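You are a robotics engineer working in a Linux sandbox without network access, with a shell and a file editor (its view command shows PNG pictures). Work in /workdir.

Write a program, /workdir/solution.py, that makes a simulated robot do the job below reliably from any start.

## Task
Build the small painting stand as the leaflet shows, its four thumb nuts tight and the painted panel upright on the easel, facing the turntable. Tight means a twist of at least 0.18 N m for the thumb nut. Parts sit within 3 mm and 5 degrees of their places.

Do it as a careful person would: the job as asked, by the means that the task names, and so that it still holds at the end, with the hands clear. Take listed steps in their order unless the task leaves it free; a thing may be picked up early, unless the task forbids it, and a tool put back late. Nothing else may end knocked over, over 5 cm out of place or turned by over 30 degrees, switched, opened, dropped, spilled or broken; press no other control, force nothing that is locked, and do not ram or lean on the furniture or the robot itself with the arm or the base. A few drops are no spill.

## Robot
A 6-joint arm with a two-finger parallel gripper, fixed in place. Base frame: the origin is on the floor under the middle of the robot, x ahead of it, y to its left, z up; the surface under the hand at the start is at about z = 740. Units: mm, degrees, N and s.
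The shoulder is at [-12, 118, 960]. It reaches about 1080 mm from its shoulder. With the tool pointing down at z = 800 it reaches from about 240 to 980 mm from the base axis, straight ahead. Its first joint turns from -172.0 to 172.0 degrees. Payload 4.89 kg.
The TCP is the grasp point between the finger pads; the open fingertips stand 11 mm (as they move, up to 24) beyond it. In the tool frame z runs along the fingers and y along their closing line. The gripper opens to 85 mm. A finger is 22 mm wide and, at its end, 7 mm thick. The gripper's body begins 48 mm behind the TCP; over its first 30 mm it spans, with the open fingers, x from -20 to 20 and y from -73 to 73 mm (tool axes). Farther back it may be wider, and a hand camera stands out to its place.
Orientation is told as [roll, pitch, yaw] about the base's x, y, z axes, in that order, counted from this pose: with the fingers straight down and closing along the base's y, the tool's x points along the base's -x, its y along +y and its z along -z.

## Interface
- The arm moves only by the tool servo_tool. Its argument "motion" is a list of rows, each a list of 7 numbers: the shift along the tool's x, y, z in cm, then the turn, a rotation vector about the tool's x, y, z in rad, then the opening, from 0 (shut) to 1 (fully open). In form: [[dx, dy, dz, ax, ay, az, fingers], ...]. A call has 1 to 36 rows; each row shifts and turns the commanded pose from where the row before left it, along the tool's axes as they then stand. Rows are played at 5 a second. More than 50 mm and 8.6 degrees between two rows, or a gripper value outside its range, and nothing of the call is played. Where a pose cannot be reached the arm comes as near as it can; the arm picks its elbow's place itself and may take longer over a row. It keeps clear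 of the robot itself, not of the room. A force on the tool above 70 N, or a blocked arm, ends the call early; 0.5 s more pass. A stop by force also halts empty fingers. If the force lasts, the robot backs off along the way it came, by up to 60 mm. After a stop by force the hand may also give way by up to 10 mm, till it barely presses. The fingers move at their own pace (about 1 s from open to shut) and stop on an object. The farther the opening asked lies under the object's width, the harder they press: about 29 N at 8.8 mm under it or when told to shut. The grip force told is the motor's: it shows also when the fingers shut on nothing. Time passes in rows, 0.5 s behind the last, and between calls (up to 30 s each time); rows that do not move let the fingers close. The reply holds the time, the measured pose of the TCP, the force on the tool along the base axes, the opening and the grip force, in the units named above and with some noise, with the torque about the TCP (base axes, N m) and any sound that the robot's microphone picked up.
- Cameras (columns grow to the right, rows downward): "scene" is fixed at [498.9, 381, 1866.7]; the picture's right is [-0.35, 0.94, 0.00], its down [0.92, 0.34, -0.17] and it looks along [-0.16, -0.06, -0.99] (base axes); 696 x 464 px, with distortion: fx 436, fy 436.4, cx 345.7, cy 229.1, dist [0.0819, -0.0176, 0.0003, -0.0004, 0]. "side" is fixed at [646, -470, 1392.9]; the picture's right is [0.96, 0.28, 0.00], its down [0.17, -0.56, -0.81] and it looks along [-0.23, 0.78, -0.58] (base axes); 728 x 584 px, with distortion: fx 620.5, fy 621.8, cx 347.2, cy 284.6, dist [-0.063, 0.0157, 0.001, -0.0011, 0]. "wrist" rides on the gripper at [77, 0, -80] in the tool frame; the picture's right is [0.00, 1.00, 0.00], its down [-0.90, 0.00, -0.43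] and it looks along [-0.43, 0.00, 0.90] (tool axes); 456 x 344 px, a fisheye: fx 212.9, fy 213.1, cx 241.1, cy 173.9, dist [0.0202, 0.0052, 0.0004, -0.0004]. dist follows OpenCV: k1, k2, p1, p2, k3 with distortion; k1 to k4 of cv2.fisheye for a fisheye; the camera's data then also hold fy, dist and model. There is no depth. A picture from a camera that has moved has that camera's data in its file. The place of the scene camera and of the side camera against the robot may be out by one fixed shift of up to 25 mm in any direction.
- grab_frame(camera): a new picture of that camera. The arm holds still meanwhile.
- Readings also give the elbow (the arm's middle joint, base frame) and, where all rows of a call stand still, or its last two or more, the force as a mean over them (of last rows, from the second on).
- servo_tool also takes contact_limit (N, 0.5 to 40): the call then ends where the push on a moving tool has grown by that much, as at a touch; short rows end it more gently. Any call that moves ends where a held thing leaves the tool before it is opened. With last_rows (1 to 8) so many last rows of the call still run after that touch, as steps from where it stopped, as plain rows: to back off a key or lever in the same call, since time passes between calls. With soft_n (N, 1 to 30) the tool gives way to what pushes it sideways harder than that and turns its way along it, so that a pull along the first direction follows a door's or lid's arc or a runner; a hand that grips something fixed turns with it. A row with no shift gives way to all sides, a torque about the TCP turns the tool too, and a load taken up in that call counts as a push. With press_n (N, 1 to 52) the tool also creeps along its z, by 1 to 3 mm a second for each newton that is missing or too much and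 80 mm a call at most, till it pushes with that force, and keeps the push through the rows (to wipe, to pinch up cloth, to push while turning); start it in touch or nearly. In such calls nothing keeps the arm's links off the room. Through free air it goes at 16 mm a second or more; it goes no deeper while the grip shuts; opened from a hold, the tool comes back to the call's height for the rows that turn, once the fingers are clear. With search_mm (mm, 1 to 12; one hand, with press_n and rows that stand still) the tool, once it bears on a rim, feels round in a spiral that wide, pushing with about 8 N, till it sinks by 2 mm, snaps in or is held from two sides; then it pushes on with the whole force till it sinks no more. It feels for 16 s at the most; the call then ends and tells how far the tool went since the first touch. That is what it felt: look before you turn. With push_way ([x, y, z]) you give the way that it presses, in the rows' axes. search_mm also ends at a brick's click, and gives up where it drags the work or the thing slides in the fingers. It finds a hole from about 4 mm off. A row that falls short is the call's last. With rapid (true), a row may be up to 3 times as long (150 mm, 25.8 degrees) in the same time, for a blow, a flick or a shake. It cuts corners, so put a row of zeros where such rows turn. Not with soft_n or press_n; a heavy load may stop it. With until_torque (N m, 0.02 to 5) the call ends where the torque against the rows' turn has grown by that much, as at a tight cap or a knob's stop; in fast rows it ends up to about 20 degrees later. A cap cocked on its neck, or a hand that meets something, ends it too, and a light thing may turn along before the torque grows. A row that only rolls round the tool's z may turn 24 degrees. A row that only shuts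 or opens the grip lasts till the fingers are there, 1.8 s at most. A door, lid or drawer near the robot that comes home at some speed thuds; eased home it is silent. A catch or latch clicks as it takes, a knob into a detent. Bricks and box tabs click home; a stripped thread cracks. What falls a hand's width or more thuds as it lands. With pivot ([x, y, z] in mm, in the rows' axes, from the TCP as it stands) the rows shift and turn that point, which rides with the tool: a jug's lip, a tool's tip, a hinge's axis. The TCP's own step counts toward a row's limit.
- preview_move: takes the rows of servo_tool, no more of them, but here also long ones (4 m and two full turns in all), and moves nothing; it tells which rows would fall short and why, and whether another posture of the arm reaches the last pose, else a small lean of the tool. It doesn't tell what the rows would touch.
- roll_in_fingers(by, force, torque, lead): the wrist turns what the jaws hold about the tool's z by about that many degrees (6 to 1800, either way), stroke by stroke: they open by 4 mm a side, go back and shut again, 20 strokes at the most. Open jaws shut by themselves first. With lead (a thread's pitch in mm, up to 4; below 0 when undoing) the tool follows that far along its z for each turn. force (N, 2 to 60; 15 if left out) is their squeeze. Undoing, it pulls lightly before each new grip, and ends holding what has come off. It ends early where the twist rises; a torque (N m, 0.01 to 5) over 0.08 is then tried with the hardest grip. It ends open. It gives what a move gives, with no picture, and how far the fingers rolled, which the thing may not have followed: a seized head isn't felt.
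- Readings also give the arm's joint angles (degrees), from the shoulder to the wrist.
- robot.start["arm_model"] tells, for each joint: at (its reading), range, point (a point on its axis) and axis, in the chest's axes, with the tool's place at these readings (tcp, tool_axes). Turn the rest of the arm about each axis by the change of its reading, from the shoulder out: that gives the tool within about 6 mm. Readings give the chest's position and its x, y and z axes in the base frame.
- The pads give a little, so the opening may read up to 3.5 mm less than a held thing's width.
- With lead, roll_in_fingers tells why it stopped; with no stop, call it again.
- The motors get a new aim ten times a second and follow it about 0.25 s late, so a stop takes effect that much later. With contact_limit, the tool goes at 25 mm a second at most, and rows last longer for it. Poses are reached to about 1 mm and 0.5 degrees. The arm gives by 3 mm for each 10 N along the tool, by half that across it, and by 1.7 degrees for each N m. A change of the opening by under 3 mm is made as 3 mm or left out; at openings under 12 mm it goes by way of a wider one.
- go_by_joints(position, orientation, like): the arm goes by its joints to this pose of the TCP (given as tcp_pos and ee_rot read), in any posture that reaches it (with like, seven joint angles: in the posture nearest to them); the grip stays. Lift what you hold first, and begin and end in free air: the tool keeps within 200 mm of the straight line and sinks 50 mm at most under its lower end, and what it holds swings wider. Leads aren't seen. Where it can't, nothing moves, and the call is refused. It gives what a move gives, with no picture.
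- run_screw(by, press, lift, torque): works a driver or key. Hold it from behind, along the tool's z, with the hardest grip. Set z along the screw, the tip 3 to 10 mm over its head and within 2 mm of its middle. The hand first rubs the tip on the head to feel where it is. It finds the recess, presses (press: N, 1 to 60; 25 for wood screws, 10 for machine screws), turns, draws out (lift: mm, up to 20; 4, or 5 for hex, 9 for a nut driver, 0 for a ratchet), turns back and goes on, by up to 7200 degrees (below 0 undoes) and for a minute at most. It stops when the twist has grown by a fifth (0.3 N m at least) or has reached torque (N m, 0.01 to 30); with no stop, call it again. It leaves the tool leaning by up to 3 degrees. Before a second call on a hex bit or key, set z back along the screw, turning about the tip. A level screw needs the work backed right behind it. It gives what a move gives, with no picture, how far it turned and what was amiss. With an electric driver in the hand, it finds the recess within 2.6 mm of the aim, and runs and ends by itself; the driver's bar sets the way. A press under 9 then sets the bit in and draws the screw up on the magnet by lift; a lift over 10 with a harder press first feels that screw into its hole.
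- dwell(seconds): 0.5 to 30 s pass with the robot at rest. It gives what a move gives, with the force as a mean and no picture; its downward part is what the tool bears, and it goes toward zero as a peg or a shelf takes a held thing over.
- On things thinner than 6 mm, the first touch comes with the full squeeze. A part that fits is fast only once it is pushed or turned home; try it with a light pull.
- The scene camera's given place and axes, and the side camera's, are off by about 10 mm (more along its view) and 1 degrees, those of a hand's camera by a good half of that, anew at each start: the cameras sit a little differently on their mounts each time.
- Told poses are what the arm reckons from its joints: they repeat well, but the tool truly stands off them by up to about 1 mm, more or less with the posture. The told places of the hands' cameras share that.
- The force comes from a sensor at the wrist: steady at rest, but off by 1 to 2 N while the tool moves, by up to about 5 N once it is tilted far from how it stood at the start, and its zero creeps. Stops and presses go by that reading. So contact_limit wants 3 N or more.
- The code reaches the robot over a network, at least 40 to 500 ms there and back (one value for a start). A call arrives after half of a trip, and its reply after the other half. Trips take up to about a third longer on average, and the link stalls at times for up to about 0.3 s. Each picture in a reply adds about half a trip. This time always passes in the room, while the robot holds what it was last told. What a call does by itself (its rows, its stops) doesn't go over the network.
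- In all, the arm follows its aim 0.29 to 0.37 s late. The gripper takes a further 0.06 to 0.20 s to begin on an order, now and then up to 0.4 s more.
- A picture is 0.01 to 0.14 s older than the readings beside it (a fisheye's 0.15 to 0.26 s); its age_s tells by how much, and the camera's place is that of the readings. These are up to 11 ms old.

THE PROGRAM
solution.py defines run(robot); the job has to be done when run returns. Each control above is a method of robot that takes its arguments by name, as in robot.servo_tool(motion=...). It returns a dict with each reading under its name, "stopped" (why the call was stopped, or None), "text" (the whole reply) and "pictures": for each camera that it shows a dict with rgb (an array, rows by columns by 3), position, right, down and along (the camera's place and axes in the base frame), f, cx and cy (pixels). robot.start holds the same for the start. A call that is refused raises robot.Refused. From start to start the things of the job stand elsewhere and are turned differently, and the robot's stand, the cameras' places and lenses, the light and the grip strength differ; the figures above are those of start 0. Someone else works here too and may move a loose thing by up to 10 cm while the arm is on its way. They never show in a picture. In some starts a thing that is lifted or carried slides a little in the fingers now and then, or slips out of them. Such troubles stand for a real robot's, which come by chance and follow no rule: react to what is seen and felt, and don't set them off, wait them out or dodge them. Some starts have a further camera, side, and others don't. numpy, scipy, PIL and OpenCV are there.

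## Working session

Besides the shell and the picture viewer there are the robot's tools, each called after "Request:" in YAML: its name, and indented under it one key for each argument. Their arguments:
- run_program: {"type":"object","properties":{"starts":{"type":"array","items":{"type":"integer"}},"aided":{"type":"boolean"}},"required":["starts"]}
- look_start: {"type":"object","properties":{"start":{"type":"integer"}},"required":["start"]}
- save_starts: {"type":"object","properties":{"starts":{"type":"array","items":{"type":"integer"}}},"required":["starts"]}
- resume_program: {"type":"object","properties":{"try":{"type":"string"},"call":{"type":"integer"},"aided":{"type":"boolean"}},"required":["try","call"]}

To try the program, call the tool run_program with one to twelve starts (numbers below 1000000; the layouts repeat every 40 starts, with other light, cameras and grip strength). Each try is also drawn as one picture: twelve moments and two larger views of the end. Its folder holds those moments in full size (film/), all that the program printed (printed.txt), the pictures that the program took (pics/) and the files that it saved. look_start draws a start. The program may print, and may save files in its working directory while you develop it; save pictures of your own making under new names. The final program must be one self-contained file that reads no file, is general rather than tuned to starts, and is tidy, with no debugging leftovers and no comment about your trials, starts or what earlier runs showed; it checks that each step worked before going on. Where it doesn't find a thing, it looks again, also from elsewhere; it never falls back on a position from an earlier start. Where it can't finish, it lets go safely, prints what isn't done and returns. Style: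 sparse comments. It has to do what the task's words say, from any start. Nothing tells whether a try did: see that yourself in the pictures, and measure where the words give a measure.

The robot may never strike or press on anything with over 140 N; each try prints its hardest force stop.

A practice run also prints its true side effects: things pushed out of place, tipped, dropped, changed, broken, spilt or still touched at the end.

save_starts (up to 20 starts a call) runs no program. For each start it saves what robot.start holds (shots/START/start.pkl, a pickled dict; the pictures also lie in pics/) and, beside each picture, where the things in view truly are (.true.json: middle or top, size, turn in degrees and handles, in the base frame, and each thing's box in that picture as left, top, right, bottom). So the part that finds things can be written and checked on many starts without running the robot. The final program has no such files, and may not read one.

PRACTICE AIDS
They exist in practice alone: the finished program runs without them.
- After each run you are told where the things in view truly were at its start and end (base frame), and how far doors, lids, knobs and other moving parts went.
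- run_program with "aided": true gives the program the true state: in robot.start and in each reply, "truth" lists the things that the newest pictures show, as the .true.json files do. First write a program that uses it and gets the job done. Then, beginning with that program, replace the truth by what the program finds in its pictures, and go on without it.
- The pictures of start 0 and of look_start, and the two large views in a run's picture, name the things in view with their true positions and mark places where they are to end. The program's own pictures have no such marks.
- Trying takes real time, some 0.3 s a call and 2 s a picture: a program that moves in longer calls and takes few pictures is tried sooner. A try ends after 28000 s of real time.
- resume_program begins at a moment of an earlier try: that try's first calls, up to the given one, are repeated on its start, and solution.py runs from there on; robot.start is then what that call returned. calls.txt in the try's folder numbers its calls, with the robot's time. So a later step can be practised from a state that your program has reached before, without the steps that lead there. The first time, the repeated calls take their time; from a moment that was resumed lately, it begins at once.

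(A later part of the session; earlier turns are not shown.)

```bash
cd /workdir && cat src/a_geom.py src/a_zdebug.py src/b_parts.py src/c_hand.py
```

```text
"""Builds the small painting stand: finds each part with the hand camera, fits it and checks it."""
import collections
import functools
import itertools

import cv2
import numpy as np
from scipy.spatial.transform import Rotation

cv2.setNumThreads(1)
X, Y, Z = np.eye(3)
SAME = np.eye(4)


# ---------------------------------------------------------------- geometry

def unit(v):
    return v / (np.linalg.norm(v, axis=-1, keepdims=True) + 1e-12)


def turn(axis, degrees):
    return cv2.Rodrigues(np.asarray(axis, float) * np.radians(degrees))[0]


def pose(p=(0, 0, 0), R=None):
    T = SAME.copy()
    T[:3, 3] = p
    if R is not None:
        T[:3, :3] = R
    return T


def level(x, y, z, yaw=0.0):
    return pose((x, y, z), turn(Z, yaw))


def inv(T):
    return pose(-T[:3, :3].T @ T[:3, 3], T[:3, :3].T)


def apply(T, P):
    return np.asarray(P, float) @ T[..., :3, :3].swapaxes(-1, -2) + (T[:, None, :3, 3] if T.ndim > 2 else T[:3, 3])


def shifted(T, d):
    return pose(T[:3, 3] + d, T[:3, :3])


def from_twist(v):
    return pose(v[:3], turn(v[3:6], 1))


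def to_twist(T):
    return np.r_[T[:3, 3], Rotation.from_matrix(T[:3, :3]).as_rotvec(degrees=True)]


def between(A, B, s):
    return A @ from_twist(to_twist(inv(A) @ B) * s)


def angle(a, b):
    return np.degrees(np.arccos(np.clip(unit(a) @ unit(b), -1, 1)))


def wrap(degrees):
    return (degrees + 180) % 360 - 180


def heading(v):
    return np.degrees(np.arctan2(v[1], v[0]))


def aligning(a, b):
    """The smallest rotation that takes direction a to direction b."""
    axis = np.cross(a, b)
    if np.linalg.norm(axis) < 1e-6:
        axis = np.cross(a, X if abs(a[0]) < 0.9 else Y)
    return turn(unit(axis), angle(a, b))


def levelled(T):
    return pose(T[:3, 3], aligning(T[:3, 2], Z) @ T[:3, :3])


def rectangle(x, y, hx, hy):
    return [(x - hx, y - hy), (x + hx, y - hy), (x + hx, y + hy), (x - hx, y + hy)]


def arc(x, y, r, start=0, end=360):
    count = int(abs(end - start) / 360 * max(16, 2 * r)) + 1
    a = np.radians(np.linspace(start, end, count, endpoint=abs(end - start) < 360))
    return list(zip(x + r * np.cos(a), y + r * np.sin(a)))


def rounded(hx, hy, r):
    return (arc(hx - r, hy - r, r, 0, 90) + arc(r - hx, hy - r, r, 90, 180)
            + arc(r - hx, r - hy, r, 180, 270) + arc(hx - r, r - hy, r, 270, 360))


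def ray_span(origins, rays, low, high):
    """Where rays enter and leave a box, as fractions of their length."""
    safe = np.where(np.abs(rays) < 1e-9, 1e-9, rays)
    a, b = (low - origins) / safe, (high - origins) / safe
    enter, leave = np.moveaxis(np.minimum(a, b), -1, 0), np.moveaxis(np.maximum(a, b), -1, 0)
    return functools.reduce(np.maximum, enter, 0), functools.reduce(np.minimum, leave, 1)


# ---------------------------------------------------------------- solids

class Section:
    """Signed distance to a flat outline with holes."""

    def __init__(self, loops):
        outline = np.array(loops[0], float)
        self.cell = max(0.25, np.ptp(outline, axis=0).max() / 600)
        self.low, self.high = outline.min(0) - 12, outline.max(0) + 12
        mask = np.zeros(((self.high - self.low) / self.cell).astype(int)[::-1] + 2, np.uint8)
        cv2.fillPoly(mask, [np.round((np.array(l) - self.low) / self.cell).astype(np.int32) for l in loops], 1)
        self.grid = self.cell * (cv2.distanceTransform(1 - mask, cv2.DIST_L2, 5)
                                 - cv2.distanceTransform(mask, cv2.DIST_L2, 5) + mask)

    def distance(self, q):
        near = np.clip(q, self.low, self.high)
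        i = np.round((near - self.low) / self.cell).astype(int)
        return self.grid[i[..., 1], i[..., 0]] + np.linalg.norm(q - near, axis=-1)


class Solid:
    """Edges carry a point, a tangent and the normals of the two faces that meet there."""
    round = False
    face_edges = False

    def finish(self, P, T, A, B):
        self.P, self.T, self.A, self.B = (np.vstack(v) for v in (P, T, A, B))
        self.low, self.high = self.P.min(0) - 0.2, self.P.max(0) + 0.2
        self.middle = (self.low + self.high) / 2
        self.radius = np.linalg.norm(self.P - self.middle, axis=1).max()

    def edges(self, eye, outline=False):
        """Edge points facing the eye, their tangents and the way out of the solid."""
        a, b = (((eye - self.P) * N).sum(1) > 0 for N in (self.A, self.B))
        keep = a & self.main if self.face_edges and not outline else a != b
        return self.P[keep], self.T[keep], np.where(a[:, None], self.B, self.A)[keep]

    def far_edge(self, P):
        """The edge across the side face from a flat plate's top edge; the two are easily mistaken."""
        return P - 2 * (P @ self.axes[2] - self.mid)[:, None] * self.axes[2] if self.face_edges else P

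    def hides(self, P, eye):
        rays = eye - P
        start, end = ray_span(P, rays, self.low, self.high)
        hit = end > start
        if not hit.any():
            return hit
        s = start[hit, None] + (end - start)[hit, None] * np.arange(0.02, 1, 0.04)
        hit[hit] = (self.distance(P[hit, None] + s[..., None] * rays[hit, None]) < -0.4).any(1)
        return hit


class Plate(Solid):
    """An outline with holes, drawn out from w0 to w1; axes names where its u, v and w point."""

    def __init__(self, loops, w0, w1, axes=(X, Y, Z), face_edges=False, step=2.5):
        self.section, self.axes = Section(loops), np.array(axes)
        self.mid, self.half, self.face_edges = (w0 + w1) / 2, (w1 - w0) / 2, face_edges
        P, T, A, B, main = [], [], [], [], []

        def add(points, t, a, b, on_face):
            for store, v in zip((P, T, A, B), (points, t, a, b)):
                store.append(np.broadcast_to(v, points.shape) @ self.axes)
            main.extend([on_face] * len(points))

        for k, loop in enumerate(loops):
            loop = np.array(loop, float)
            if (cv2.contourArea(loop.astype(np.float32), True) > 0) != (k == 0):
                loop = loop[::-1]
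            loop = np.c_[loop, np.zeros(len(loop))]
            sides = np.roll(loop, -1, 0) - loop
            normals = np.cross(unit(sides), Z)
            for i, (p, side) in enumerate(zip(loop, sides)):
                count = max(1, round(np.linalg.norm(side) / step))
                line = p + side * (np.arange(count)[:, None] + 0.5) / count
                add(line + w1 * Z, unit(side), Z, normals[i], True)
                add(line + w0 * Z, unit(side), -Z, normals[i], True)
                if np.cross(normals[i - 1], normals[i])[2] > 0.5:
                    across = np.linspace(w0, w1, max(7, int((w1 - w0) / step)))[1:-1, None]
                    add(p + across * Z, Z, normals[i - 1], normals[i], False)
        self.main = np.array(main)
        self.finish(P, T, A, B)

    def distance(self, P):
        q = P @ self.axes.T
        a, b = self.section.distance(q[..., :2]), np.abs(q[..., 2] - self.mid) - self.half
        return np.minimum(np.maximum(a, b), 0) + np.hypot(np.maximum(a, 0), np.maximum(b, 0))


class Turned(Solid):
    """A profile of (radius, height) points, counter-clockwise, turned about z."""
    round = True

    def __init__(self, profile):
        self.section = Section([[(r or -9, z) for r, z in profile]])
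        self.profile = np.array(profile, float)
        sides = unit(np.roll(self.profile, -1, 0) - self.profile)
        self.normals = np.c_[sides[:, 1], -sides[:, 0]]
        P, T, A, B = [], [], [], []
        for (r, z), n, m in zip(self.profile, np.roll(self.normals, 1, 0), self.normals):
            if r > 0 and n[0] * m[1] - n[1] * m[0] > 0.1:
                out = np.array([(x, y, 0) for x, y in arc(0, 0, 3 * r)]) / (3 * r)
                out = out[::1 if r < 14 else 2]
                P.append(r * out + z * Z)
                T.append(np.cross(Z, out))
                A.append(n[0] * out + n[1] * Z)
                B.append(m[0] * out + m[1] * Z)
        self.finish(P, T, A, B)

    def edges(self, eye, outline=False):
        found = [super().edges(eye)]
        reach, way = np.hypot(*eye[:2]) + 1e-9, np.arctan2(eye[1], eye[0])
        for p, q, n in zip(self.profile, np.roll(self.profile, -1, 0), self.normals):
            cos = (p[0] * n[0] - (eye[2] - p[1]) * n[1]) / (reach * n[0]) if n[0] > 0.3 else 1
            if abs(cos) < 1:
                count = max(1, int(np.linalg.norm(q - p) / 2))
                line = p + (q - p) * (np.arange(count)[:, None] + 0.5) / count
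                for a in way + np.arccos(cos) * np.array([1, -1]):
                    frame = np.array([(np.cos(a), np.sin(a), 0), Z])
                    found.append([line @ frame] + [np.tile(v @ frame, (count, 1)) for v in (unit(q - p), n)])
        return [np.vstack(v) for v in zip(*found)]

    def distance(self, P):
        return self.section.distance(np.stack([np.hypot(P[..., 0], P[..., 1]), P[..., 2]], -1))


def block(hx, hy, z0, z1, x=0, y=0):
    return Plate([rectangle(x, y, hx, hy)], z0, z1, face_edges=True, step=5)
import time  #D
np.set_printoptions(suppress=True, precision=1, linewidth=200)  #D
CLOCK = [0.0, 0]  #D
def P6(T): return np.r_[T[:3, 3], Rotation.from_matrix(T[:3, :3]).as_euler('xyz', degrees=True)].round(1)  #D
def show(v):  #D
    if hasattr(v, 'matches'): return f'<{P6(v.pose)} d{v.change.round(1)} e{v.edge:.2f} c{v.colour:.2f} s{v.score:.2f} n{v.count}>'  #D
    if isinstance(v, np.ndarray) and v.shape == (4, 4): return str(P6(v))  #D
    return f'{v:.2f}' if isinstance(v, float) else ' '.join(str(v).split())  #D
def note(*a):  #D
    with open('log.txt', 'a') as f: f.write(f'{CLOCK[1]:3d} {CLOCK[0]:5.0f} ' + ' '.join(' '.join(show(v).split()) for v in a) + '\n')  #D
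def said(r): return ' '.join(l for l in r['text'].split('\n') if not l.startswith(('time','tcp_','ee_','wrist_','gripper_','finger_','joint','elbow','chest','mean f')))[:330]  #D


# ---------------------------------------------------------------- the kit
# The stand's frame lies on top of the base plate, with its front towards -y.

CORNERS = [(sx * 70, sy * 90) for sx in (1, -1) for sy in (1, -1)]
DECK_TOP, RING_TOP = 34, 40
THREAD, STUD = 6, 13  # how far the thread and the stud stand above a nut's seat
NUT_SEATS = [(x, y, RING_TOP if x > 0 else DECK_TOP) for x, y in CORNERS]
CHEEK_Y, EASEL_LEAN = 62.0, 11.5

RIB_OUTLINE = [(-72, 0), (-60, 0), (-60, -3.5), (-58.5, -5), (-31.5, -5), (-30, -3.5), (-30, 0), (30, 0),
               (30, -3.5), (31.5, -5), (58.5, -5), (60, -3.5), (60, 0), (72, 0), (72, 26), (-72, 26)]
CHEEK_OUTLINE = [(-40, 0), (-17, 0), (-17, -11), (-16, -12), (22, -12), (23, -11), (23, 0), (40, 0), (40, 48),
                 (34, 48), (32.2, 46), (32.2, 38), (25.6, 38), (25.6, 46), (23.8, 48), (21, 48), (21, 120),
                 (15.6, 120), (13.8, 118), (13.8, 110), (7.2, 110), (7.2, 118), (5.4, 120), (0, 120), (-24.2, 10),
                 (-29.5, 10), (-30.7, 24), (-33.9, 27), (-40, 24)]
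BAR_OUTLINE = [(-62, 0), (-53.5, 0), (-51.3, 4), (-51.3, 10), (-44.7, 10), (-44.7, 4), (-42.5, 0), (42.5, 0),
               (44.7, 4), (44.7, 10), (51.3, 10), (51.3, 4), (53.5, 0), (62, 0), (62, 22), (-62, 22)]
RING_OUTLINE = ([(-16, -102), (15, -102), (15, -66), (18, -63), (22, -62)] + arc(46, -40, 32, -132, 132)
                + [(20, -18), (15, -14), (15, 13), (19, 16)] + arc(40, 40, 26, -128, 128)
                + [(19, 63), (15, 67), (15, 102), (-16, 102)])

SHAPES = {
    'base': Plate([rounded(85, 105, 6)] + [rectangle(x, y / 2, 3.3, 15.5) for x, y in CORNERS],
                  -8, 0, face_edges=True),
    'deck': Plate([rounded(85, 105, 6), arc(0, -58, 6.4)] + [arc(x, y, 4.6) for x, y in CORNERS]
                  + [rectangle(s * 26, 2, 14, 18) for s in (1, -1)]
                  + [rectangle(s * 48, 65, 3.3, 20.5) for s in (1, -1)], -8, 0, face_edges=True),
    'ring': Plate([RING_OUTLINE, arc(0, 90, 4.6), arc(0, -90, 4.6), arc(46, -40, 21.5), arc(40, 40, 15.4)],
                  -6, 0, face_edges=True),
    'rib': Plate([RIB_OUTLINE], -3, 3, (Y, Z, X)),
    'cheek': Plate([CHEEK_OUTLINE], -3, 3, (Y, Z, X)),
    'bar': Plate([BAR_OUTLINE], -3, 3, (X, Z, -Y)),
    'panel': Plate([rectangle(0, 89, 63.5, 89)], -2, 2, (X, Z, -Y)),
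    'nut': Turned([(4, 0), (9, 0), (9, 4), (12.9, 4), (12.9, 16), (4, 16)]),
    'cup': Turned([(0, 0), (18, 0), (21, 4), (21, 26), (24.9, 26), (24.9, 52), (0, 52)]),
    'dish': Turned([(0, 0), (13, 0), (15, 2), (15, 6), (25.5, 6), (25.5, 19), (0, 19)]),
    'turntable': Turned([(0, 0), (4.8, 0), (6, 1.2), (6, 8), (27, 8), (27, 20), (0, 20)]),
    'stud': Turned([(0, -DECK_TOP), (4, -DECK_TOP), (4, STUD), (0, STUD)]),
    'rack': Plate([rectangle(0, 0, 78, 152)] + [rectangle(0, y, 62.5, 3.3) for y in (42, 82)], -18, 0,
                  face_edges=True, step=4),
    'board': Plate([rectangle(0, 0, 43, 162)], -12, 0, face_edges=True, step=4),
    'deck rest': Plate([[(-75, -82), (75, -82), (75, -70), (-65, -70), (-65, 68), (75, 68), (75, 82), (-75, 82)]],
                       -22, -9, step=20),
    'ring rest': Plate([[(-36, -82), (48, -82), (48, -64), (-25, -64), (-25, 68), (48, 68), (48, 82), (-36, 82)]],
                       -20, -11, step=20),
    'leaflet': Plate([rectangle(0, 151.5, 220, 151.5)], -1, 1, (X, Z, -Y), step=8),
    'wall': Plate([rectangle(0, 50, 900, 50)], 0, 900, step=200),
}


# ---------------------------------------------------------------- the robot's own body

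DOWN = np.diag([-1.0, 1.0, -1.0])
CAMERA = pose((77, 0, -80), turn(Z, 90) @ turn(X, -25.5))
FULL_OPEN, WRIST = 85.0, 58.0
MAST = (24, 31, 42, 75, 90, 105, 130), (-45, -18, -15, -13, -7, -2, 6)  # how far the upper arm may lean back


def tip_reach(opening):
    return np.interp(opening, (0, 10, 25, 40, 54, 70, 85), (24.1, 24.3, 23.9, 22.6, 20.4, 16.4, 10.9))


def finger_boxes(opening):
    """The fingers and the palm as (low, high) boxes in the tool frame."""
    w, tip, spread = opening / 2, tip_reach(opening), opening / FULL_OPEN
    joint, knuckle = w + 23 + 8 * spread, 62 + 7 * spread
    side = [(8.5, w, w + 7.5, tip - 3, tip), (11, w, w + 7.5, tip - 8, tip - 3),
            (11, w, w + 13.5, tip - 40, tip - 8), (17, w, joint, tip - 54, tip - 38)]
    for s in (0.25, 0.5, 0.75, 1):
        outer, z = joint + s * (knuckle - joint), tip - 46 - s * (42 + 14 * spread)
        side.append((19, max(0, w * (1 - s) - 8), outer, z - 10, z + 9))
    boxes = [((-x, y0, z0), (x, y1, z1)) for x, y0, y1, z0, z1 in side]
    boxes += [((-x, -y1, z0), (x, -y0, z1)) for x, y0, y1, z0, z1 in side]
    return np.array(boxes + [((-20, -50, -95), (20, 50, -48))], float)


def box_skin(low, high, step=6):
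    axes = [np.linspace(a, b, int((b - a) / step) + 2) for a, b in zip(low, high)]
    P = np.stack(np.meshgrid(*axes), -1).reshape(-1, 3)
    return P[(np.isclose(P, low) | np.isclose(P, high)).any(1)]


HAND_BODY = np.vstack([box_skin((62, -21, -122), (104, 21, -73)), box_skin((35, -9, -135), (75, 9, -106)),
                       box_skin((-60, -25, -135), (-33, 25, -79)),
                       [(x, y, z) for x, y in arc(0, 0, 39) for z in range(-85, -200, -10)]])
HAND_SKINS = {}


def hand_skin(opening):
    key = round(opening)
    if key not in HAND_SKINS:
        HAND_SKINS[key] = np.vstack([box_skin(*box) for box in finger_boxes(key)] + [HAND_BODY])
    return HAND_SKINS[key]


def tool_pose(tcp, yaw, lean=0.0):
    """The hand pointing down, its camera behind it as seen along yaw; lean swings the fingers forward."""
    return pose(tcp, turn(Z, yaw) @ turn(Y, -lean) @ DOWN)


class Linkage:
    """Joint angles and wrist places for a tool pose, in the posture that the arm starts in."""

    def __init__(self, start):
        model = start['arm_model']
        p = np.array(model['point'], float)
        side = np.array(model['axis'][1], float)
        self.foot = p[0] + start['chest position']
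        self.upper, self.fore = (np.linalg.norm(d - (d @ side) * side) for d in (p[3] - p[1], p[4] - p[3]))
        self.offset, self.wrist_offset = (p[5] - p[0]) @ side, (p[5] - p[4]) @ side
        self.wrist = abs((p[6] - p[5]) @ model['axis'][5])
        self.hand = (np.array(model['tcp']) - p[5]) @ model['axis'][6]
        self.limits = np.array(model['range'], float)[[0, 1, 3, 4, 5, 6]]

    def solve(self, T, margin=4):
        """Returns (joint angles, points along the wrist and forearm), or None where out of reach."""
        along = T[:3, 2]
        w3 = T[:3, 3] - self.hand * along - self.foot
        radius = np.hypot(*w3[:2])
        if radius < self.offset + 60:
            return None
        q1 = heading(w3) - np.degrees(np.arcsin(self.offset / radius))
        out, side = turn(Z, q1).T[:2]
        q5 = angle(side, along)
        axis = unit(np.cross(along, side))
        w2 = w3 - self.wrist * axis
        r, h = w2 @ out, w2[2]
        cos = (r * r + h * h - self.upper ** 2 - self.fore ** 2) / (2 * self.upper * self.fore)
        if not -1 < cos < np.cos(np.radians(14)) or not 22 < q5 < 158:
            return None
        q3 = np.arccos(cos)
        q2 = np.arctan2(r, h) - np.arctan2(self.fore * np.sin(q3), self.upper + self.fore * np.cos(q3))
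        q4 = q2 + q3 + np.arctan2(axis[2], axis @ out)
        q6 = np.arctan2(np.cross(axis, -T[:3, 0]) @ along, axis @ -T[:3, 0])
        q = np.r_[q1, np.degrees([q2, q3, q4]), q5, np.degrees(q6)]
        if (q < self.limits[:, 0] + margin).any() or (q > self.limits[:, 1] - margin).any():
            return None
        if q[2] > 156 or q[1] < np.interp(q1, *MAST):
            return None
        w1 = w2 - self.wrist_offset * side
        elbow = self.upper * (np.sin(q2) * out + np.cos(q2) * Z)
        links = [w3, w3 - 30 * along, w2, w2 - 30 * axis, (w1 + w2) / 2, w1, w1 - 30 * side]
        return q, self.foot + np.array(links + [w1 + (elbow - w1) * s for s in (0.2, 0.4, 0.6)])
```

```bash
cd /workdir && cat src/d_vision.py src/e_scan.py src/f_room.py
```

```text
# ---------------------------------------------------------------- pictures

WOOD = np.array([215.0, 195.0, 155.0])
COLOURS = {'base': 'steel', 'deck': 'pale', 'ring': 'pale', 'rib': 'metal', 'cheek': 'metal', 'bar': 'blue',
           'panel': 'paint', 'nut': 'dark', 'turntable': 'dark', 'cup': 'red', 'dish': 'yellow', 'rack': 'brown',
           'board': 'brown', 'leaflet': 'pale'}


def ramp(value, low, high):
    return np.clip((value - low) / (high - low), 0, 1)


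def wood_gain(rgb):
    """Per-channel gain that brings the table top to its usual colour, or None if little of it shows."""
    r, g, b = rgb[::2, ::2].reshape(-1, 3).T.astype(float) + 1
    wood = (g / r > 0.84) & (g / r < 1.01) & (b / g > 0.6) & (b / g < 0.93) & (g > 90) & (r < 254)
    return WOOD / np.median(np.c_[r, g, b][wood], axis=0) if wood.sum() > 600 else None


def colour_maps(rgb, gain):
    """How well each pixel fits each of the kit's colours, from 0 to 1."""
    r, g, b = np.moveaxis(cv2.GaussianBlur(rgb.astype(np.float32), (0, 0), 0.6) * gain + 4, -1, 0)
    burnt = ramp(rgb.min(-1).astype(np.float32), 235, 250)
    top, cool = np.maximum(np.maximum(r, g), b), b / r
    grey = ramp(cool, 0.82, 0.96) * ramp(cool, 1.75, 1.5)
    maps = {'blue': ramp(b / np.maximum(r, g), 1.35, 1.8) * ramp(b, 45, 70),
            'red': ramp(r / g, 1.45, 1.9) * ramp(b / g, 0.6, 0.8),
            'yellow': ramp(g / b, 1.45, 1.9) * ramp(g / r, 0.7, 0.8) * ramp(g, 90, 130),
            'dark': ramp(top, 205, 150) * np.maximum(grey, ramp(top, 135, 95) * ramp(cool, 0.7, 0.88) * (cool < 1)),
            'steel': ramp(cool, 0.95, 1.1) * ramp(cool, 1.8, 1.55) * ramp(g, 205, 170) * ramp(g, 45, 65),
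            'pale': np.maximum(grey * ramp(g, 145, 180), burnt),
            'metal': np.maximum(grey * ramp(g, 70, 100), burnt),
            'brown': ramp(g / r, 0.88, 0.84) * ramp(g / r, 0.55, 0.62) * ramp(b / g, 0.95, 0.88)}
    maps['paint'] = np.maximum.reduce([maps['blue'], maps['yellow'], maps['pale']])
    maps['wood'] = ramp(cool, 0.92, 0.84) * ramp(g / r, 0.83, 0.87) * ramp(g / b, 1.6, 1.45) * ramp(g, 80, 110)
    return {name: m.astype(np.float32) for name, m in maps.items()}


def sample(image, uv):
    uv = uv.astype(np.float32)
    return cv2.remap(image, uv[..., 0], uv[..., 1], cv2.INTER_LINEAR, borderMode=cv2.BORDER_REPLICATE)


class Mount:
    """The hand camera's errors: its told place against the arm's readings, its seat on the hand, its colours."""

    def __init__(self):
        self.offsets, self.fix, self.doubt, self.gain = [], np.eye(4), 9.0, np.ones(3)


def camera_pose(picture):
    u, _, v = np.linalg.svd(np.array([picture[k] for k in ('right', 'down', 'along')], float).T)
    return pose(picture['position'], u @ v)


class View:
    """One picture of the hand's fisheye camera."""

    def __init__(self, picture, mount, opening):
        self.mount, self.fingers, self.rgb = mount, finger_boxes(opening), picture['rgb']
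        self.told = shifted(camera_pose(picture), -np.median(mount.offsets, axis=0))
        self.tool = self.told @ inv(CAMERA)
        self.focal, self.centre = np.array([picture['f'], picture['fy']]), np.array([picture['cx'], picture['cy']])
        self.bend = np.r_[np.array(picture['dist'], float)[::-1], 1]
        gain = wood_gain(self.rgb)
        if gain is not None:
            mount.gain = gain
        self.maps = colour_maps(self.rgb, mount.gain)
        self.light = cv2.GaussianBlur((self.rgb.astype(np.float32) / 255) ** 2.2, (0, 0), 0.5)

    @property
    def camera(self):
        return self.told @ self.mount.fix

    def project(self, P, camera=None):
        camera = self.camera if camera is None else camera
        x, y, z = np.tensordot(camera[:3, :3].T, P - camera[:3, 3], (1, -1))
        r = np.sqrt(x * x + y * y) + 1e-9
        t = np.arctan2(r, z)
        scale = t * np.polyval(self.bend, t * t) / r
        return np.stack([x * scale * self.focal[0] + self.centre[0], y * scale * self.focal[1] + self.centre[1]], -1)

    def ray(self, uv):
        m = (uv - self.centre) / self.focal
        r = t = np.linalg.norm(m, axis=-1, keepdims=True) + 1e-9
        for _ in range(6):
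            t = r / np.polyval(self.bend, t * t)
        return np.concatenate([m / r * np.sin(t), np.cos(t)], -1) @ self.camera[:3, :3].T

    def shows(self, P, others=()):
        """Which points lie in the picture and aren't behind the fingers or the other (shape, pose) things."""
        uv, eye = self.project(P), self.camera[:3, 3]
        height, width = self.rgb.shape[:2]
        seen = ((uv > 3).all(1) & (uv[:, 0] < width - 4) & (uv[:, 1] < height - 4)
                & (np.linalg.norm(uv - self.centre, axis=1) < 1.08 * self.focal[0]))
        if not seen.any():
            return seen
        local, lens = apply(inv(self.tool), P), apply(inv(self.tool), eye)
        behind = seen & (local[:, 0] - lens[0] < (20 - lens[0]) / (35 - lens[2]) * (local[:, 2] - lens[2]))
        if behind.any():
            low, high = self.fingers[:, 0] - self.mount.doubt, self.fingers[:, 1] + self.mount.doubt
            start, end = ray_span(local[behind, None], lens - local[behind, None], low, high)
            seen[behind] = ~(end > start).any(1)
        middle = P.mean(0)
        ray, spread = middle - eye, np.linalg.norm(P - middle, axis=1).max()
        for shape, T in others:
            offset = T[:3, :3] @ shape.middle + T[:3, 3] - eye
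            offset -= ray * min(1, max(0, offset @ ray / (ray @ ray)))
            if offset @ offset < (spread + shape.radius) ** 2 and seen.any():
                seen[seen] = ~shape.hides(apply(inv(T), P[seen]), apply(inv(T), eye))
        return seen

    def clear(self):
        """Where the picture shows the room and not the hand, at a quarter of its size."""
        height, width = self.rgb.shape[:2]
        uv = np.dstack(np.meshgrid(np.arange(0, width + 3, 4.0), np.arange(0, height + 3, 4.0)))
        P = self.camera[:3, 3] + 400 * self.ray(uv)
        return self.shows(P.reshape(-1, 3)).reshape(uv.shape[:2]).astype(np.float32)

    def match(self, kind, T, reach, others=()):
        """Looks across each visible edge of the model for the edge in the picture, up to reach pixels away."""
        shape, rough = SHAPES[kind], reach > 3
        P, along, out = shape.edges(apply(inv(T), self.camera[:3, 3]))
        seen = self.shows(apply(T, P), [(shape, T), *others])
        P, along, out = P[seen], along[seen], out[seen]
        if not len(P):
            return Matches(self, P, *np.zeros((2, 0, 2)), *np.zeros((3, 0)))
        uv, ahead, aside, below = self.project(apply(T, [P, P + 0.1 * along, P + 0.1 * out, shape.far_edge(P)]))
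        t = unit(ahead - uv)
        n = t[:, ::-1] * (-1, 1)
        n *= np.where(((aside - uv) * n).sum(1) < 0, -1, 1)[:, None]
        s = np.arange(-reach - 3, reach + 3.1, 0.5)
        line = uv[:, None] + s[:, None] * n[:, None]
        own = sample(self.maps[COLOURS[kind]], line)
        s = s[5:-5]
        step = (own[:, :-10] + own[:, 2:-8] + own[:, 3:-7] - own[:, 7:-3] - own[:, 8:-2] - own[:, 10:]) / 3
        if rough:
            strength = contrast = np.maximum(step, 0)
            rank = strength
        else:
            light = sum(sample(self.light, line + k * t[:, None]) for k in (-0.8, 0, 0.8))
            strength = np.linalg.norm(light[:, 6:-4] - light[:, 4:-6], axis=2)
            contrast = 2.5 * strength / (np.linalg.norm(light[:, 5:-5], axis=2) + 0.15)
            rank = np.sqrt(contrast) * (0.4 + np.clip(step, -0.3, 1))
            side_face = ((below - uv) * n).sum(1, keepdims=True)
            rank[(side_face > 1) & (s > np.maximum(0.55 * side_face, 1))] = 0
        peak = np.zeros_like(rank, bool)
        peak[:, 1:-1] = (strength[:, 1:-1] >= strength[:, 2:]) & (strength[:, 1:-1] > strength[:, :-2])
        k = np.argmax(peak * rank * np.exp(-0.5 * (s / (1.2 * reach)) ** 2), axis=1).clip(1, len(s) - 2)
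        i = np.arange(len(k))
        a, b, c = strength[i, k - 1], strength[i, k], strength[i, k + 1]
        off = s[k] + 0.5 * np.clip(0.5 * (a - c) / np.minimum(a - 2 * b + c, -1e-6), -1, 1)
        weight = (peak & (rank > 0))[i, k] * ramp(contrast[i, k], 0.12, 0.5)
        return Matches(self, P, uv + off[:, None] * n, n, weight, off, step[:, len(s) // 2])


class Matches:
    def __init__(self, view, P, uv, normal, weight, off, step):
        self.view, self.P, self.uv, self.normal = view, P, uv, normal
        self.weight, self.off, self.step = weight, off, step

    def errors(self, T, camera=None):
        return ((self.view.project(apply(T, self.P), camera) - self.uv) * self.normal).sum(-1)


def nudged(x):
    return x + 1e-3 * np.eye(len(x) + 1, len(x), -1)


def descend(errors, weight, x, sigma, scale):
    """A robust Gauss-Newton step from the errors at nudged(x); x is held towards zero with the spread sigma."""
    hold = 1 / np.maximum(np.asarray(sigma, float), 1e-3) ** 2
    J, step = (errors[1:] - errors[0]).T / 1e-3, np.zeros(len(x))
    for _ in range(4):
        w = weight / (1 + ((errors[0] + J @ step) / scale) ** 2) / max(0.6, 1.5 * scale) ** 2
        step = -np.linalg.solve(J.T @ (J * w[:, None]) + np.diag(hold), J.T @ (w * errors[0]) + hold * x)
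    return x + step


def agreement(matches):
    """The share of the model's edges that the pictures bear out, by sharp edges and by colour."""
    count = sum(len(m.P) for m in matches)
    if count < 8:
        return 0.0, 0.0
    return (sum((np.sqrt(m.weight) * ramp(np.abs(m.off), 1.3, 0.6)).sum() for m in matches) / count,
            sum(m.step.sum() for m in matches) / count)


class Fit:
    """Moves a model until its edges lie on those in the views; sigma is its freedom in the frame about."""

    def __init__(self, kind, T, views, sigma, reaches=(3, 2, 1.5), others=(), about=None):
        about = pose(apply(T, SHAPES[kind].middle)) if about is None else about
        rest, x = inv(about) @ T, np.zeros(6)

        def placed(v):
            return about @ from_twist(v) @ rest

        for reach in reaches if views else ():
            matches = [view.match(kind, placed(x), reach, others) for view in views]
            poses = np.array([placed(v) for v in nudged(x)])
            x = descend(np.hstack([m.errors(poses) for m in matches]), np.hstack([m.weight for m in matches]), x,
                        sigma, reach / 4)
        self.kind, self.pose, self.change = kind, placed(x), x
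        self.matches = [view.match(kind, self.pose, 1.5, others) for view in views]
        self.count = sum(len(m.P) for m in self.matches)
        self.edge, self.colour = agreement(self.matches)
        self.score = (self.edge + self.colour) / 2


def nearest(views, p, count):
    shown = [view for view in views if view.shows(p + 20 * np.r_[np.eye(3), -np.eye(3)]).any()]
    return sorted(shown, key=lambda view: np.linalg.norm(view.camera[:3, 3] - p))[:count]


def calibrate(mount, bodies, views):
    """Finds the camera's true place on the hand from level (kind, pose) bodies; returns their poses."""
    free = np.array([30, 30, 30, 0, 0, 10.0])

    def unpack(v):
        return from_twist(v[:6]), [T @ from_twist(v[6 * k + 6:6 * k + 12]) for k, (_, T) in enumerate(bodies)]

    def errors(v):
        fix, poses = unpack(v)
        return np.concatenate([m.errors(poses[k], m.view.told @ fix) for k, m in matches])

    x, sigma = np.zeros(6 + 6 * len(bodies)), np.r_[[8] * 3, [0.8] * 3, np.tile(free, len(bodies))]
    matches = []
    for k, (kind, T) in enumerate(bodies):
        for view in nearest(views, T[:3, 3], 11 if kind == 'base' else 8):
            fit = Fit(kind, T, [view], (15, 15, 15, 1.5, 1.5, 5), (12, 8, 5, 3, 2))
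            if fit.edge > 0.6:
                matches.append((k, fit.matches[0]))
    for scale, reach in ((5, 0), (2, 0), (0.7, 0), (0.5, 2.5), (0.4, 1.5)):
        if reach:
            mount.fix, poses = unpack(x)
            mount.doubt = 2.0
            matches = [(k, m.view.match(bodies[k][0], poses[k], reach)) for k, m in matches]
        x = descend(np.array([errors(v) for v in nudged(x)]), np.hstack([m.weight for _, m in matches]), x, sigma,
                    scale)
    mount.fix, poses = unpack(x)
    return poses, agreement([m for _, m in matches])[0]


# ---------------------------------------------------------------- searching the table

UPRIGHT, INVERTED, ON_SIDE = np.eye(3), turn(X, 180), turn(X, 90)
RESTS = {'rib': [UPRIGHT, turn(Y, 90), turn(Y, -90), INVERTED], 'cheek': [turn(Y, 90), turn(Y, -90)],
         'bar': [UPRIGHT, ON_SIDE, INVERTED], 'panel': [ON_SIDE, ON_SIDE.T], 'ring': [UPRIGHT, INVERTED],
         'leaflet': [turn(X, -30)]}
RESTS.update({kind: [UPRIGHT, ON_SIDE, INVERTED] for kind in ('nut', 'cup', 'dish', 'turntable')})


def resting(kind, R, x, y, floor):
    """The pose of a part turned by R, its middle over (x, y) and its lowest point on the floor."""
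    shape = SHAPES[kind]
    middle = R @ shape.middle
    return pose((x - middle[0], y - middle[1], floor - (shape.P @ R[2]).min()), R)


class Chart:
    """The views' colours, laid out on level planes round a centre."""

    def __init__(self, views, centre, reach, cell=2.0):
        self.views, self.cell, self.layers = views, cell, {}
        steps = np.arange(-reach, reach + 1, cell)
        self.grid = np.dstack(np.meshgrid(centre[0] + steps, centre[1] + steps))

    def layer(self, colour, z):
        if (colour, z) not in self.layers:
            P = np.dstack([self.grid, np.full(self.grid.shape[:2], z)])
            total = count = 0
            for view in self.views:
                uv = view.project(P)
                seen = sample(view.clear, uv / 4)
                total, count = total + seen * sample(view.maps[colour], uv), count + seen
            self.layers[colour, z] = total / np.maximum(count, 0.5), np.minimum(2 * count, 1)
        return self.layers[colour, z]

    def stencil(self, kind, T):
        """What the part covers as seen from above, and a band round that."""
        shape = SHAPES[kind]
        half = int((shape.radius + 14) / self.cell)
        steps = np.arange(-half, half + 1) * self.cell
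        heights = apply(T, shape.P)[:, 2]
        P = np.stack(np.meshgrid(steps, steps, np.linspace(heights.min() + 1, heights.max() - 1, 7)), -1)
        inside = (shape.distance(apply(inv(T), P)).min(-1) < 0.5).astype(np.uint8)
        away = cv2.distanceTransform(1 - inside, cv2.DIST_L2, 3) * self.cell
        return inside.astype(np.float32), ((away > 4) & (away < 13)).astype(np.float32)

    def peaks(self, kind, R, floor, count, stencils=None, height=None):
        """The places and turns where the part's outline suits the colours best, as (score, pose)."""
        shape, T = SHAPES[kind], resting(kind, R, 0, 0, floor)
        value, seen = self.layer(COLOURS[kind], round(height or apply(T, shape.middle)[2]))
        stencils = stencils or self.stencil(kind, T)
        half = len(stencils[0]) // 2
        turns = 1 if shape.round and abs(R[2, 2]) > 0.9 else int(np.clip(shape.radius / 2, 8, 36)) * 2
        best, best_yaw = np.zeros_like(value), np.zeros_like(value)
        for yaw in np.arange(turns) * 360 / turns:
            spin = cv2.getRotationMatrix2D((half, half), -yaw, 1)
            inside, band = (cv2.warpAffine(s, spin, s.shape) for s in stencils)
            kernel = inside / inside.sum() - band / band.sum()
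            score = cv2.filter2D(value - 0.5 * seen, -1, kernel, borderType=cv2.BORDER_CONSTANT)
            best_yaw[score > best] = yaw
            best = np.maximum(best, score)
        found = []
        for _ in range(count):
            row, column = np.unravel_index(np.argmax(best), best.shape)
            if best[row, column] < 0.18:
                break
            found.append((best[row, column], level(*self.grid[row, column], 0, best_yaw[row, column]) @ T))
            cv2.circle(best, (int(column), int(row)), int(max(16, shape.radius / 3) / self.cell), 0, -1)
        return found


# ---------------------------------------------------------------- what stands on the table

class Trouble(Exception):
    """A step didn't go as planned."""


class Thing:
    def __init__(self, kind, T):
        self.kind, self.shape, self.pose = kind, SHAPES[kind], T
        self.seat, self.tries, self.bad_grips = None, 0, []

    @property
    def middle(self):
        return apply(self.pose, self.shape.middle)


class Room:
    def __init__(self, table):
        self.table, self.things, self.spots = table, [], np.zeros((0, 3))

    def add(self, kind, T):
        self.things.append(Thing(kind, T))
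        return self.things[-1]

    def all(self, *kinds):
        return [thing for thing in self.things if thing.kind in kinds]

    def solids(self, *without):
        things = [thing for thing in self.things if thing not in without]
        return ([(thing.shape, thing.pose) for thing in things]
                + [(SHAPES['stud'], thing.pose @ pose(p)) for thing in things if thing.kind == 'base'
                   for p in NUT_SEATS])

    def floor(self, p, *without):
        """The height of what a small thing at p would stand on."""
        tops = [thing.pose[2, 3] for thing in self.all('base', 'deck', 'rack', 'board') if thing not in without
                and (np.abs(apply(inv(thing.pose), p)[:2]) < thing.shape.high[:2]).all()]
        return max(tops, default=self.table)


class Obstacles:
    def __init__(self, solids, table=-np.inf):
        self.solids, self.table = [(shape, inv(T)) for shape, T in solids], table
        corners = [apply(T, list(itertools.product(*zip(shape.low, shape.high)))) for shape, T in solids]
        self.low = np.array([c.min(0) for c in corners]).reshape(-1, 3)
        self.high = np.array([c.max(0) for c in corners]).reshape(-1, 3)

    def gap(self, P, limit=25.0):
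        """The least distance of the points from any obstacle, up to limit."""
        gap = min(limit, P[:, 2].min() - self.table)
        near = ((self.low < P.max(0) + limit) & (self.high > P.min(0) - limit)).all(1)
        for k in np.flatnonzero(near):
            shape, to_shape = self.solids[k]
            q, pad = apply(to_shape, P), max(gap, 0)
            q = q[((q > shape.low - pad) & (q < shape.high + pad)).all(1)]
            if len(q):
                gap = min(gap, shape.distance(q).min())
        return gap
```

```bash
cd /workdir && cat src/g_arm.py src/h_survey.py
```

```text
# ---------------------------------------------------------------- moving

class Slipped(Trouble):
    """The held part left the fingers."""


class Lost(Trouble):
    """A part is nowhere to be seen."""


def reading_pose(reply):
    return pose(reply['tcp_pos'], Rotation.from_euler('xyz', reply['ee_rot'], degrees=True).as_matrix() @ DOWN)


def from_polar(v):
    radius, azimuth, z, lean_x, lean_y, roll = v
    return level(0, 0, z, azimuth) @ pose((radius, 0, 0), turn((lean_x, lean_y, 0), 1) @ turn(Z, roll) @ DOWN)


def apart(A, B):
    d = to_twist(inv(A) @ B)
    return np.linalg.norm(d[:3]), np.linalg.norm(d[3:])


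class Arm:
    """Turns poses into rows, and keeps track of the commanded pose (aim) beside the measured one."""

    def __init__(self, robot):
        self.robot, self.linkage = robot, Linkage(robot.start)
        self.read(robot.start)
        self.aim, self.aim_known, self.opening, self.mount = self.pose, False, self.width, Mount()

    def read(self, reply):
        self.reply, self.pose = reply, reading_pose(reply)
        self.force, self.torque = np.array(reply['wrist_force']), np.array(reply['wrist_torque'])
        self.width, self.squeeze = reply['gripper_width'], reply['finger_force']
        return reply['stopped']

    def row(self, step=np.zeros(6)):
        return [float(v) for v in (*step[:3] / 10, *np.radians(step[3:]), min(1.0, self.opening / FULL_OPEN))]

    def play(self, rows, **options):
        try:
            stopped = self.read(self.robot.servo_tool(motion=rows, **options))
        except self.robot.Refused as refusal:
            raise Trouble(f'a move was refused: {refusal}') from None
        if stopped or 'press_n' in options or 'soft_n' in options:
            self.aim, self.aim_known = self.pose, False
        if stopped and 'left the tool' in stopped:
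            raise Slipped('it slipped out of the fingers')
        return stopped

    def move(self, *path, step=40.0, rest=0, **options):
        """Goes through the poses in straight lines; returns why it stopped early, or None."""
        stops = [self.aim]
        for T in path:
            last = stops[-1]
            shift, swing = apart(last, T)
            count = int(max(shift / step, swing / 8.4)) + 1
            stops += [between(last, T, (k + 1) / count) for k in range(count)]
        stops += stops[-1:] * rest
        for first in range(0, len(stops) - 1, 36):
            part = stops[first:first + 37]
            stopped = self.play([self.row(to_twist(inv(a) @ b)) for a, b in zip(part, part[1:])], **options)
            if stopped:
                return stopped
            self.aim = part[-1]
            shift, swing = apart(self.aim, self.pose)
            if shift > 15 or swing > 8 or 'out of reach' in self.reply['text']:
                self.aim, self.aim_known = self.pose, False
                raise Trouble('the arm fell short of its aim')
        return None

    def rolling(self, degrees, step=23.0):
        count = int(np.ceil(abs(degrees) / step))
        return [self.row(np.r_[0, 0, 0, Z * degrees / count])] * count

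    def renew_aim(self):
        """Makes the commanded pose known again, by ordering the arm to where it stands."""
        if not self.aim_known or apart(self.aim, self.pose)[0] > 2:
            self.aim, reply = self.pose, self.reply
            try:
                self.read(self.robot.go_by_joints(position=reply['tcp_pos'], orientation=reply['ee_rot'],
                                                  like=reply['joint angles']))
            except self.robot.Refused:
                return
            self.aim_known = True

    def set_fingers(self, opening):
        self.opening = float(np.clip(opening, 0, FULL_OPEN))
        self.play([self.row()])

    def feel(self):
        self.read(self.robot.dwell(seconds=0.5))
        return self.force

    def look(self):
        picture = self.robot.grab_frame(camera='wrist')['pictures']['wrist']
        self.mount.offsets.append(picture['position'] - (self.pose @ CAMERA)[:3, 3])
        note('pic', self.pose)  #D
        return View(picture, self.mount, self.width)

    def viewpoint(self, target, yaw, slant, distance):
        """The tool pose whose camera sees target along yaw, slant degrees off straight down."""
        T = tool_pose((0, 0, 0), yaw, slant - angle(CAMERA[:3, 2], Z))
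        return shifted(T, target - apply(T @ CAMERA, (0, 0, distance)))

    def clearance(self, T, points, obstacles, limit=25.0):
        """How far the tool's points and the wrist stay off the obstacles; negative where out of reach."""
        solution = self.linkage.solve(T)
        if solution is None:
            return -99.0
        return min(obstacles.gap(apply(T, points), limit), obstacles.gap(solution[1], limit + WRIST) - WRIST)

    def polar(self, T):
        """Radius, azimuth, height, lean and roll, the roll counted as the last joint turns."""
        azimuth = heading(T[:3, 3])
        R = turn(Z, -azimuth) @ T[:3, :3]
        lean = aligning(-Z, R[:, 2])
        solution = self.linkage.solve(T, margin=-3)
        near = -12 - solution[0][5] if solution else -12
        roll = near + wrap(heading((lean.T @ R @ DOWN)[:, 0]) - near)
        return np.r_[np.hypot(*T[:2, 3]), azimuth, T[2, 3], to_twist(pose(R=lean))[3:5], roll]

    def within_reach(self, v):
        for shift in (0, 15, 30, 50, 75, 100, 130, 160):
            T = from_polar(v + np.eye(6)[0] * shift * np.sign(650 - v[0]))
            if self.linkage.solve(T):
                break
        return T

    def route(self, start, goal, points, obstacles):
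        """The lowest clear way from start to goal, round the robot's axis; None if there is none."""
        a, b = self.polar(start), self.polar(goal)
        ends = [(T, min(8.0, self.clearance(T, points, obstacles)), apply(T, points)[:, 2].min())
                for T in (start, goal)]

        def clear(T):
            gap, low = 20, obstacles.table + 62
            for end, end_gap, end_low in ends:
                away = np.linalg.norm(T[:2, 3] - end[:2, 3]) + apart(T, end)[1]
                gap, low = min(gap, end_gap - 1 + 0.4 * away), min(low, end_low - 2 + 0.6 * away)
            return apply(T, points)[:, 2].min() > low and self.clearance(T, points, obstacles) > max(gap, -2)

        for rise in (None, 0, 30, 60, 100, 150, 210, 280):
            corners = [a, b]
            if rise is not None:
                corners[1:1] = [np.r_[v[:2], max(a[2], b[2]) + rise, v[3:]] for v in (a, b)]
            path = []
            for p, q in zip(corners, corners[1:]):
                d = np.abs(q - p)
                way = np.linalg.norm([d[0], np.radians(d[1]) * max(p[0], q[0]), d[2]])
                swing = np.linalg.norm([d[3], d[4], q[5] + q[1] - p[5] - p[1]])
                count = int(np.ceil(max(way / 44, swing / 8) - 0.01))
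                leg = [self.within_reach(p + (q - p) * (k + 1) / count) for k in range(count)]
                path += leg + leg[-1:]
            if all(map(clear, path)):
                return path[:-2] + [goal]
        return None


# ---------------------------------------------------------------- telling what stands where

STOCK = {'nut': 4, 'bar': 2, 'cup': 1, 'dish': 1, 'turntable': 1}
BLOCK_HEIGHT, BASE_HEIGHT = 14, 11
LEVEL = (8, 8, 4, 0.2, 0.2, 6)
HALF_TURN = pose(R=turn(Z, 180))
RACK_PLACES = ([('rib', pose((x, -74, 0))) for x in (-60, -20)] + [('cheek', pose((x, -68, 0))) for x in (20, 60)]
               + [('panel', pose((0, 122, -13)))])
BAR_SLOTS = [pose((0, y, -7)) for y in (42, 82)]


def best(fits):
    return max(fits, key=lambda fit: fit.score, default=None)


def fit_at(room, kind, T, views, sigma=LEVEL, reaches=(5, 3, 2, 1.5), without=()):
    return Fit(kind, T, nearest(views, apply(T, SHAPES[kind].middle), 4), sigma, reaches, room.solids(*without))


def find_flat(room, chart, kind, lift=0, sigma=LEVEL):
    """The best fit of a large level thing, tried both ways round."""
    fits = []
    for suit, T in chart.peaks(kind, UPRIGHT, room.table + lift, 2):
        for flip in (SAME, HALF_TURN):
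            fits.append(fit_at(room, kind, T @ flip, chart.views, sigma, (9, 7, 5, 3, 2, 1.5)))
            fits[-1].score += suit
    if not fits:
        raise Trouble(f'the {kind} is not to be seen')
    return best(fits)


def add_backdrop(room, chart, outward):
    """Enters the leaflets that stand on the table, and the wall behind it."""
    steps = np.arange(-250, 251, chart.cell)
    x, y = np.meshgrid(steps, steps)
    inside = (np.abs(x) < 215) & (y > -70) & (y < -45)
    band = (np.abs(x) < 245) & (y > -100) & (y < -45) & ((np.abs(x) > 226) | (y < -80))
    peaks = chart.peaks('leaflet', RESTS['leaflet'][0], room.table, 8, [np.float32(inside), np.float32(band)],
                        room.table + 5)
    fits = [fit_at(room, 'leaflet', T, chart.views, (15, 15, 0.5, 1, 1, 4), (12, 8, 5, 3, 2)) for _, T in peaks
            if angle(np.cross(Z, T[:3, 0]), outward) < 35]
    for fit in sorted(fits, key=lambda fit: -fit.score):
        if fit.score > 0.5 and all(np.linalg.norm(fit.pose[:3, 3] - other.pose[:3, 3]) > 400
                                   for other in room.all('leaflet')):
            slid = [fit_at(room, 'leaflet', fit.pose @ pose((x, 0, 0)), chart.views, (8, 1, 0.5, 0.2, 0.2, 0.2), (6,))
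                    for x in range(-120, 121, 20)]
            room.add('leaflet', best(slid).pose)
    wood = chart.grid[cv2.blur(chart.layer('wood', round(room.table))[0], (7, 7)) > 0.6]
    yaw = heading(outward) + np.arange(-15, 16)
    reach = wood @ np.array([np.cos(np.radians(yaw)), np.sin(np.radians(yaw))])
    near, far = np.percentile(reach, (0.2, 99.8), axis=0)
    k = np.argmin(far - near)
    room.add('wall', level(0, 0, room.table, yaw[k] - 90) @ pose((0, far[k] + 25, 0)))


def weigh(room, fit, *without):
    """Marks a fit down where it would be hidden, float, sink into something or rest in an unusual way."""
    shape = SHAPES[fit.kind]
    gap = Obstacles(room.solids(*without), room.table).gap(apply(fit.pose, shape.P))
    facing = sum(len(shape.edges(apply(inv(fit.pose), m.view.camera[:3, 3]))[0]) for m in fit.matches)
    fit.score -= (0.04 * ramp(fit.pose[2, 2], 1, -1)
                  + (fit.kind in STOCK) * (0.2 * ramp(abs(gap), 2, 7) + 0.35 * ramp(fit.count / (facing + 1), 0.4, 0.15)))
    return fit


def find_loose(room, chart, kind, count, without=()):
    """Fits of a part in each way that it can rest, at the likeliest places; the best come first."""
    fits, shape = [], SHAPES[kind]
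    for R in RESTS.get(kind, [UPRIGHT]):
        for _, T in chart.peaks(kind, R, room.table + 5, count):
            p = apply(T, shape.middle)
            T = resting(kind, T[:3, :3], *p[:2], room.floor(p, *without))
            flips = [T] if abs(R[2, 2]) > 0.9 and shape.round else [T, pose(p) @ HALF_TURN @ pose(-p) @ T]
            fits += [fit_at(room, kind, U, chart.views, (6, 6, 5, 2, 2, 10), without=without) for U in flips]
    return sorted((weigh(room, fit, *without) for fit in fits if fit.count > 25 and fit.colour > 0.15),
                  key=lambda fit: -fit.score)


def intrudes(room, fit, *without):
    """Whether the fit would lie inside another part."""
    shape = SHAPES[fit.kind]
    P = apply(fit.pose, shape.P[::3])
    for thing in room.things:
        if thing not in without and thing.kind in RESTS:
            if shape.round and thing.shape.round:
                if np.linalg.norm(thing.middle - P.mean(0)) < 0.6 * (shape.radius + thing.shape.radius):
                    return True
            elif (thing.shape.distance(apply(inv(thing.pose), P)) < 1.5).mean() > 0.3:
                return True
    return False


def front_first(T, views):
    """Turns the base plate's pose so that its yellow FRONT mark lies towards -y."""
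    patch = np.array([(x, y, 0) for x in range(-20, 21, 2) for y in range(-100, -72, 2)])[None]

    def yellow(U):
        return sum(1 - sample(view.maps['steel'], view.project(apply(U, patch))).mean()
                   for view in nearest(views, T[:3, 3], 4))

    return max((T, T @ HALF_TURN), key=yellow)


def painted_first(T, views):
    """Turns the panel's pose so that its painted face looks towards -y."""
    face = apply(T, [(x, 0, z) for x in range(-55, 56, 10) for z in range(30, 171, 10)])
    paint = 0
    for view in views:
        seen = view.shows(face)
        if seen.any():
            blue = sample(view.maps['blue'], view.project(face[None]))[0, seen]
            paint -= (blue - 0.15).sum() * (unit(view.camera[:3, 3] - face.mean(0)) @ T[:3, 1])
    note('paint', paint)  #D
    return T if paint >= 0 else T @ HALF_TURN


def take_stock(room, views, base):
    """Calibrates the camera and enters all that the views show into the room."""
    centre = unit(base[:3, 3] * (1, 1, 0)) * 580
    deck = find_flat(room, Chart(views, centre, 640, 4.0), 'deck', BLOCK_HEIGHT)
    (base, deck), _ = calibrate(views[0].mount, [('base', base), ('deck', deck.pose)], views)
    room.table = base[2, 3] - BASE_HEIGHT
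    room.add('base', front_first(levelled(base), views))
    room.add('deck', best(fit_at(room, 'deck', deck @ flip, views) for flip in (SAME, HALF_TURN)).pose)
    coarse, fine = Chart(views, centre, 720, 4.0), Chart(views, centre, 600, 2.5)
    for kind, lift in (('board', 0), ('ring', BLOCK_HEIGHT), ('rack', 0)):
        fit = find_flat(room, coarse, kind, lift, (8, 8, 0.2, 0.05, 0.05, 6))
        note(kind, fit)  #D
        room.add(kind, fit.pose)
    for plate in room.all('deck', 'ring'):
        room.add(plate.kind + ' rest', plate.pose)
    rack = room.all('rack')[0]
    options = [[fit_at(room, kind, rack.pose @ flip @ T, views, (4, 4, 1, 1, 1, 2), (3, 2, 1.5))
                for kind, T in RACK_PLACES] for flip in (SAME, HALF_TURN)]
    k = np.argmax([sum(fit.score for fit in fits) for fits in options])
    rack.pose = rack.pose @ (HALF_TURN if k else SAME)
    for fit in options[k]:
        note(fit.kind, fit)  #D
        room.add(fit.kind, fit.pose)
    add_backdrop(room, coarse, rack.pose[:3, 1] * np.sign(rack.pose[:3, 1] @ centre))
    for kind in ('turntable', 'cup', 'dish', 'bar', 'nut'):
        fits = find_loose(room, fine, kind, 3 * STOCK[kind])
        for fit in fits:
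            if len(room.all(kind)) < STOCK[kind] and fit.score > 0.2 and not intrudes(room, fit):
                note(kind, fit)  #D
                room.add(kind, fit.pose)
    bare = (coarse.layer('wood', round(room.table))[0] > 0.75).astype(np.uint8)
    space = cv2.distanceTransform(bare, cv2.DIST_L2, 3) * coarse.cell
    room.spots = np.dstack([coarse.grid, space])[::5, ::5][space[::5, ::5] > 30]


def settle(room, fit, views, *without):
    """Refits a part that stands nearly as it would on a level floor so that it does so exactly."""
    R, middle = fit.pose[:3, :3], apply(fit.pose, SHAPES[fit.kind].middle)
    for rest in RESTS.get(fit.kind, [UPRIGHT]):
        up = R @ rest[2]
        if SHAPES[fit.kind].round and abs(rest[2, 2]) < 0.1:
            up = unit(Z - R[:, 2] * R[2, 2])
        if angle(up, Z) < 5:
            T = pose(middle, aligning(up, Z) @ R) @ pose(-SHAPES[fit.kind].middle)
            return fit_at(room, fit.kind, T, views, (3, 3, 2, 0.01, 0.01, 3), (2, 1.5), without)
    return fit


def identify(room, thing, views):
    """The best fit of a loose part in close views, whichever way up it lies."""
    kind, shape, guess = thing.kind, thing.shape, thing.pose
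    fits = [fit_at(room, kind, guess, views, (5, 5, 3, 1, 1, 4), (7, 5, 3, 2, 1.5), [thing])]
    if shape.round or kind == 'bar' or fits[0].score < 0.7:
        chart = Chart(views, apply(guess, shape.middle), 130 + shape.radius, 2.0)
        fits += find_loose(room, chart, kind, 2, [thing])

    def merit(fit):
        return fit.score - 0.15 * ramp(np.linalg.norm(apply(fit.pose, shape.middle) - thing.middle), 20, 40)

    def tilted(T, *reaches):
        fit = fit_at(room, kind, T, views, (5, 5, 5, 15, 15, 8), (*reaches, 5, 3, 3, 2, 1.5), [thing])
        return weigh(room, settle(room, fit, views, thing), thing)

    fits = sorted((fit for fit in fits if not intrudes(room, fit, thing)), key=merit, reverse=True)
    fits = [tilted(fit.pose) for fit in fits[:4]]
    if fits and kind in STOCK and max(map(merit, fits)) < 0.7:
        T = max(fits, key=merit).pose
        middle = pose(apply(T, shape.middle))
        fits += [tilted(middle @ pose(R=turn(turn(Z, yaw) @ X, 25) @ R) @ pose(-shape.middle), 8, 5)
                 for R in (T[:3, :3], turn(Z, heading(T[:3, 0]))) for yaw in range(0, 360, 60)]
    return max((fit for fit in fits if fit.count > 25), key=merit, default=None)
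```

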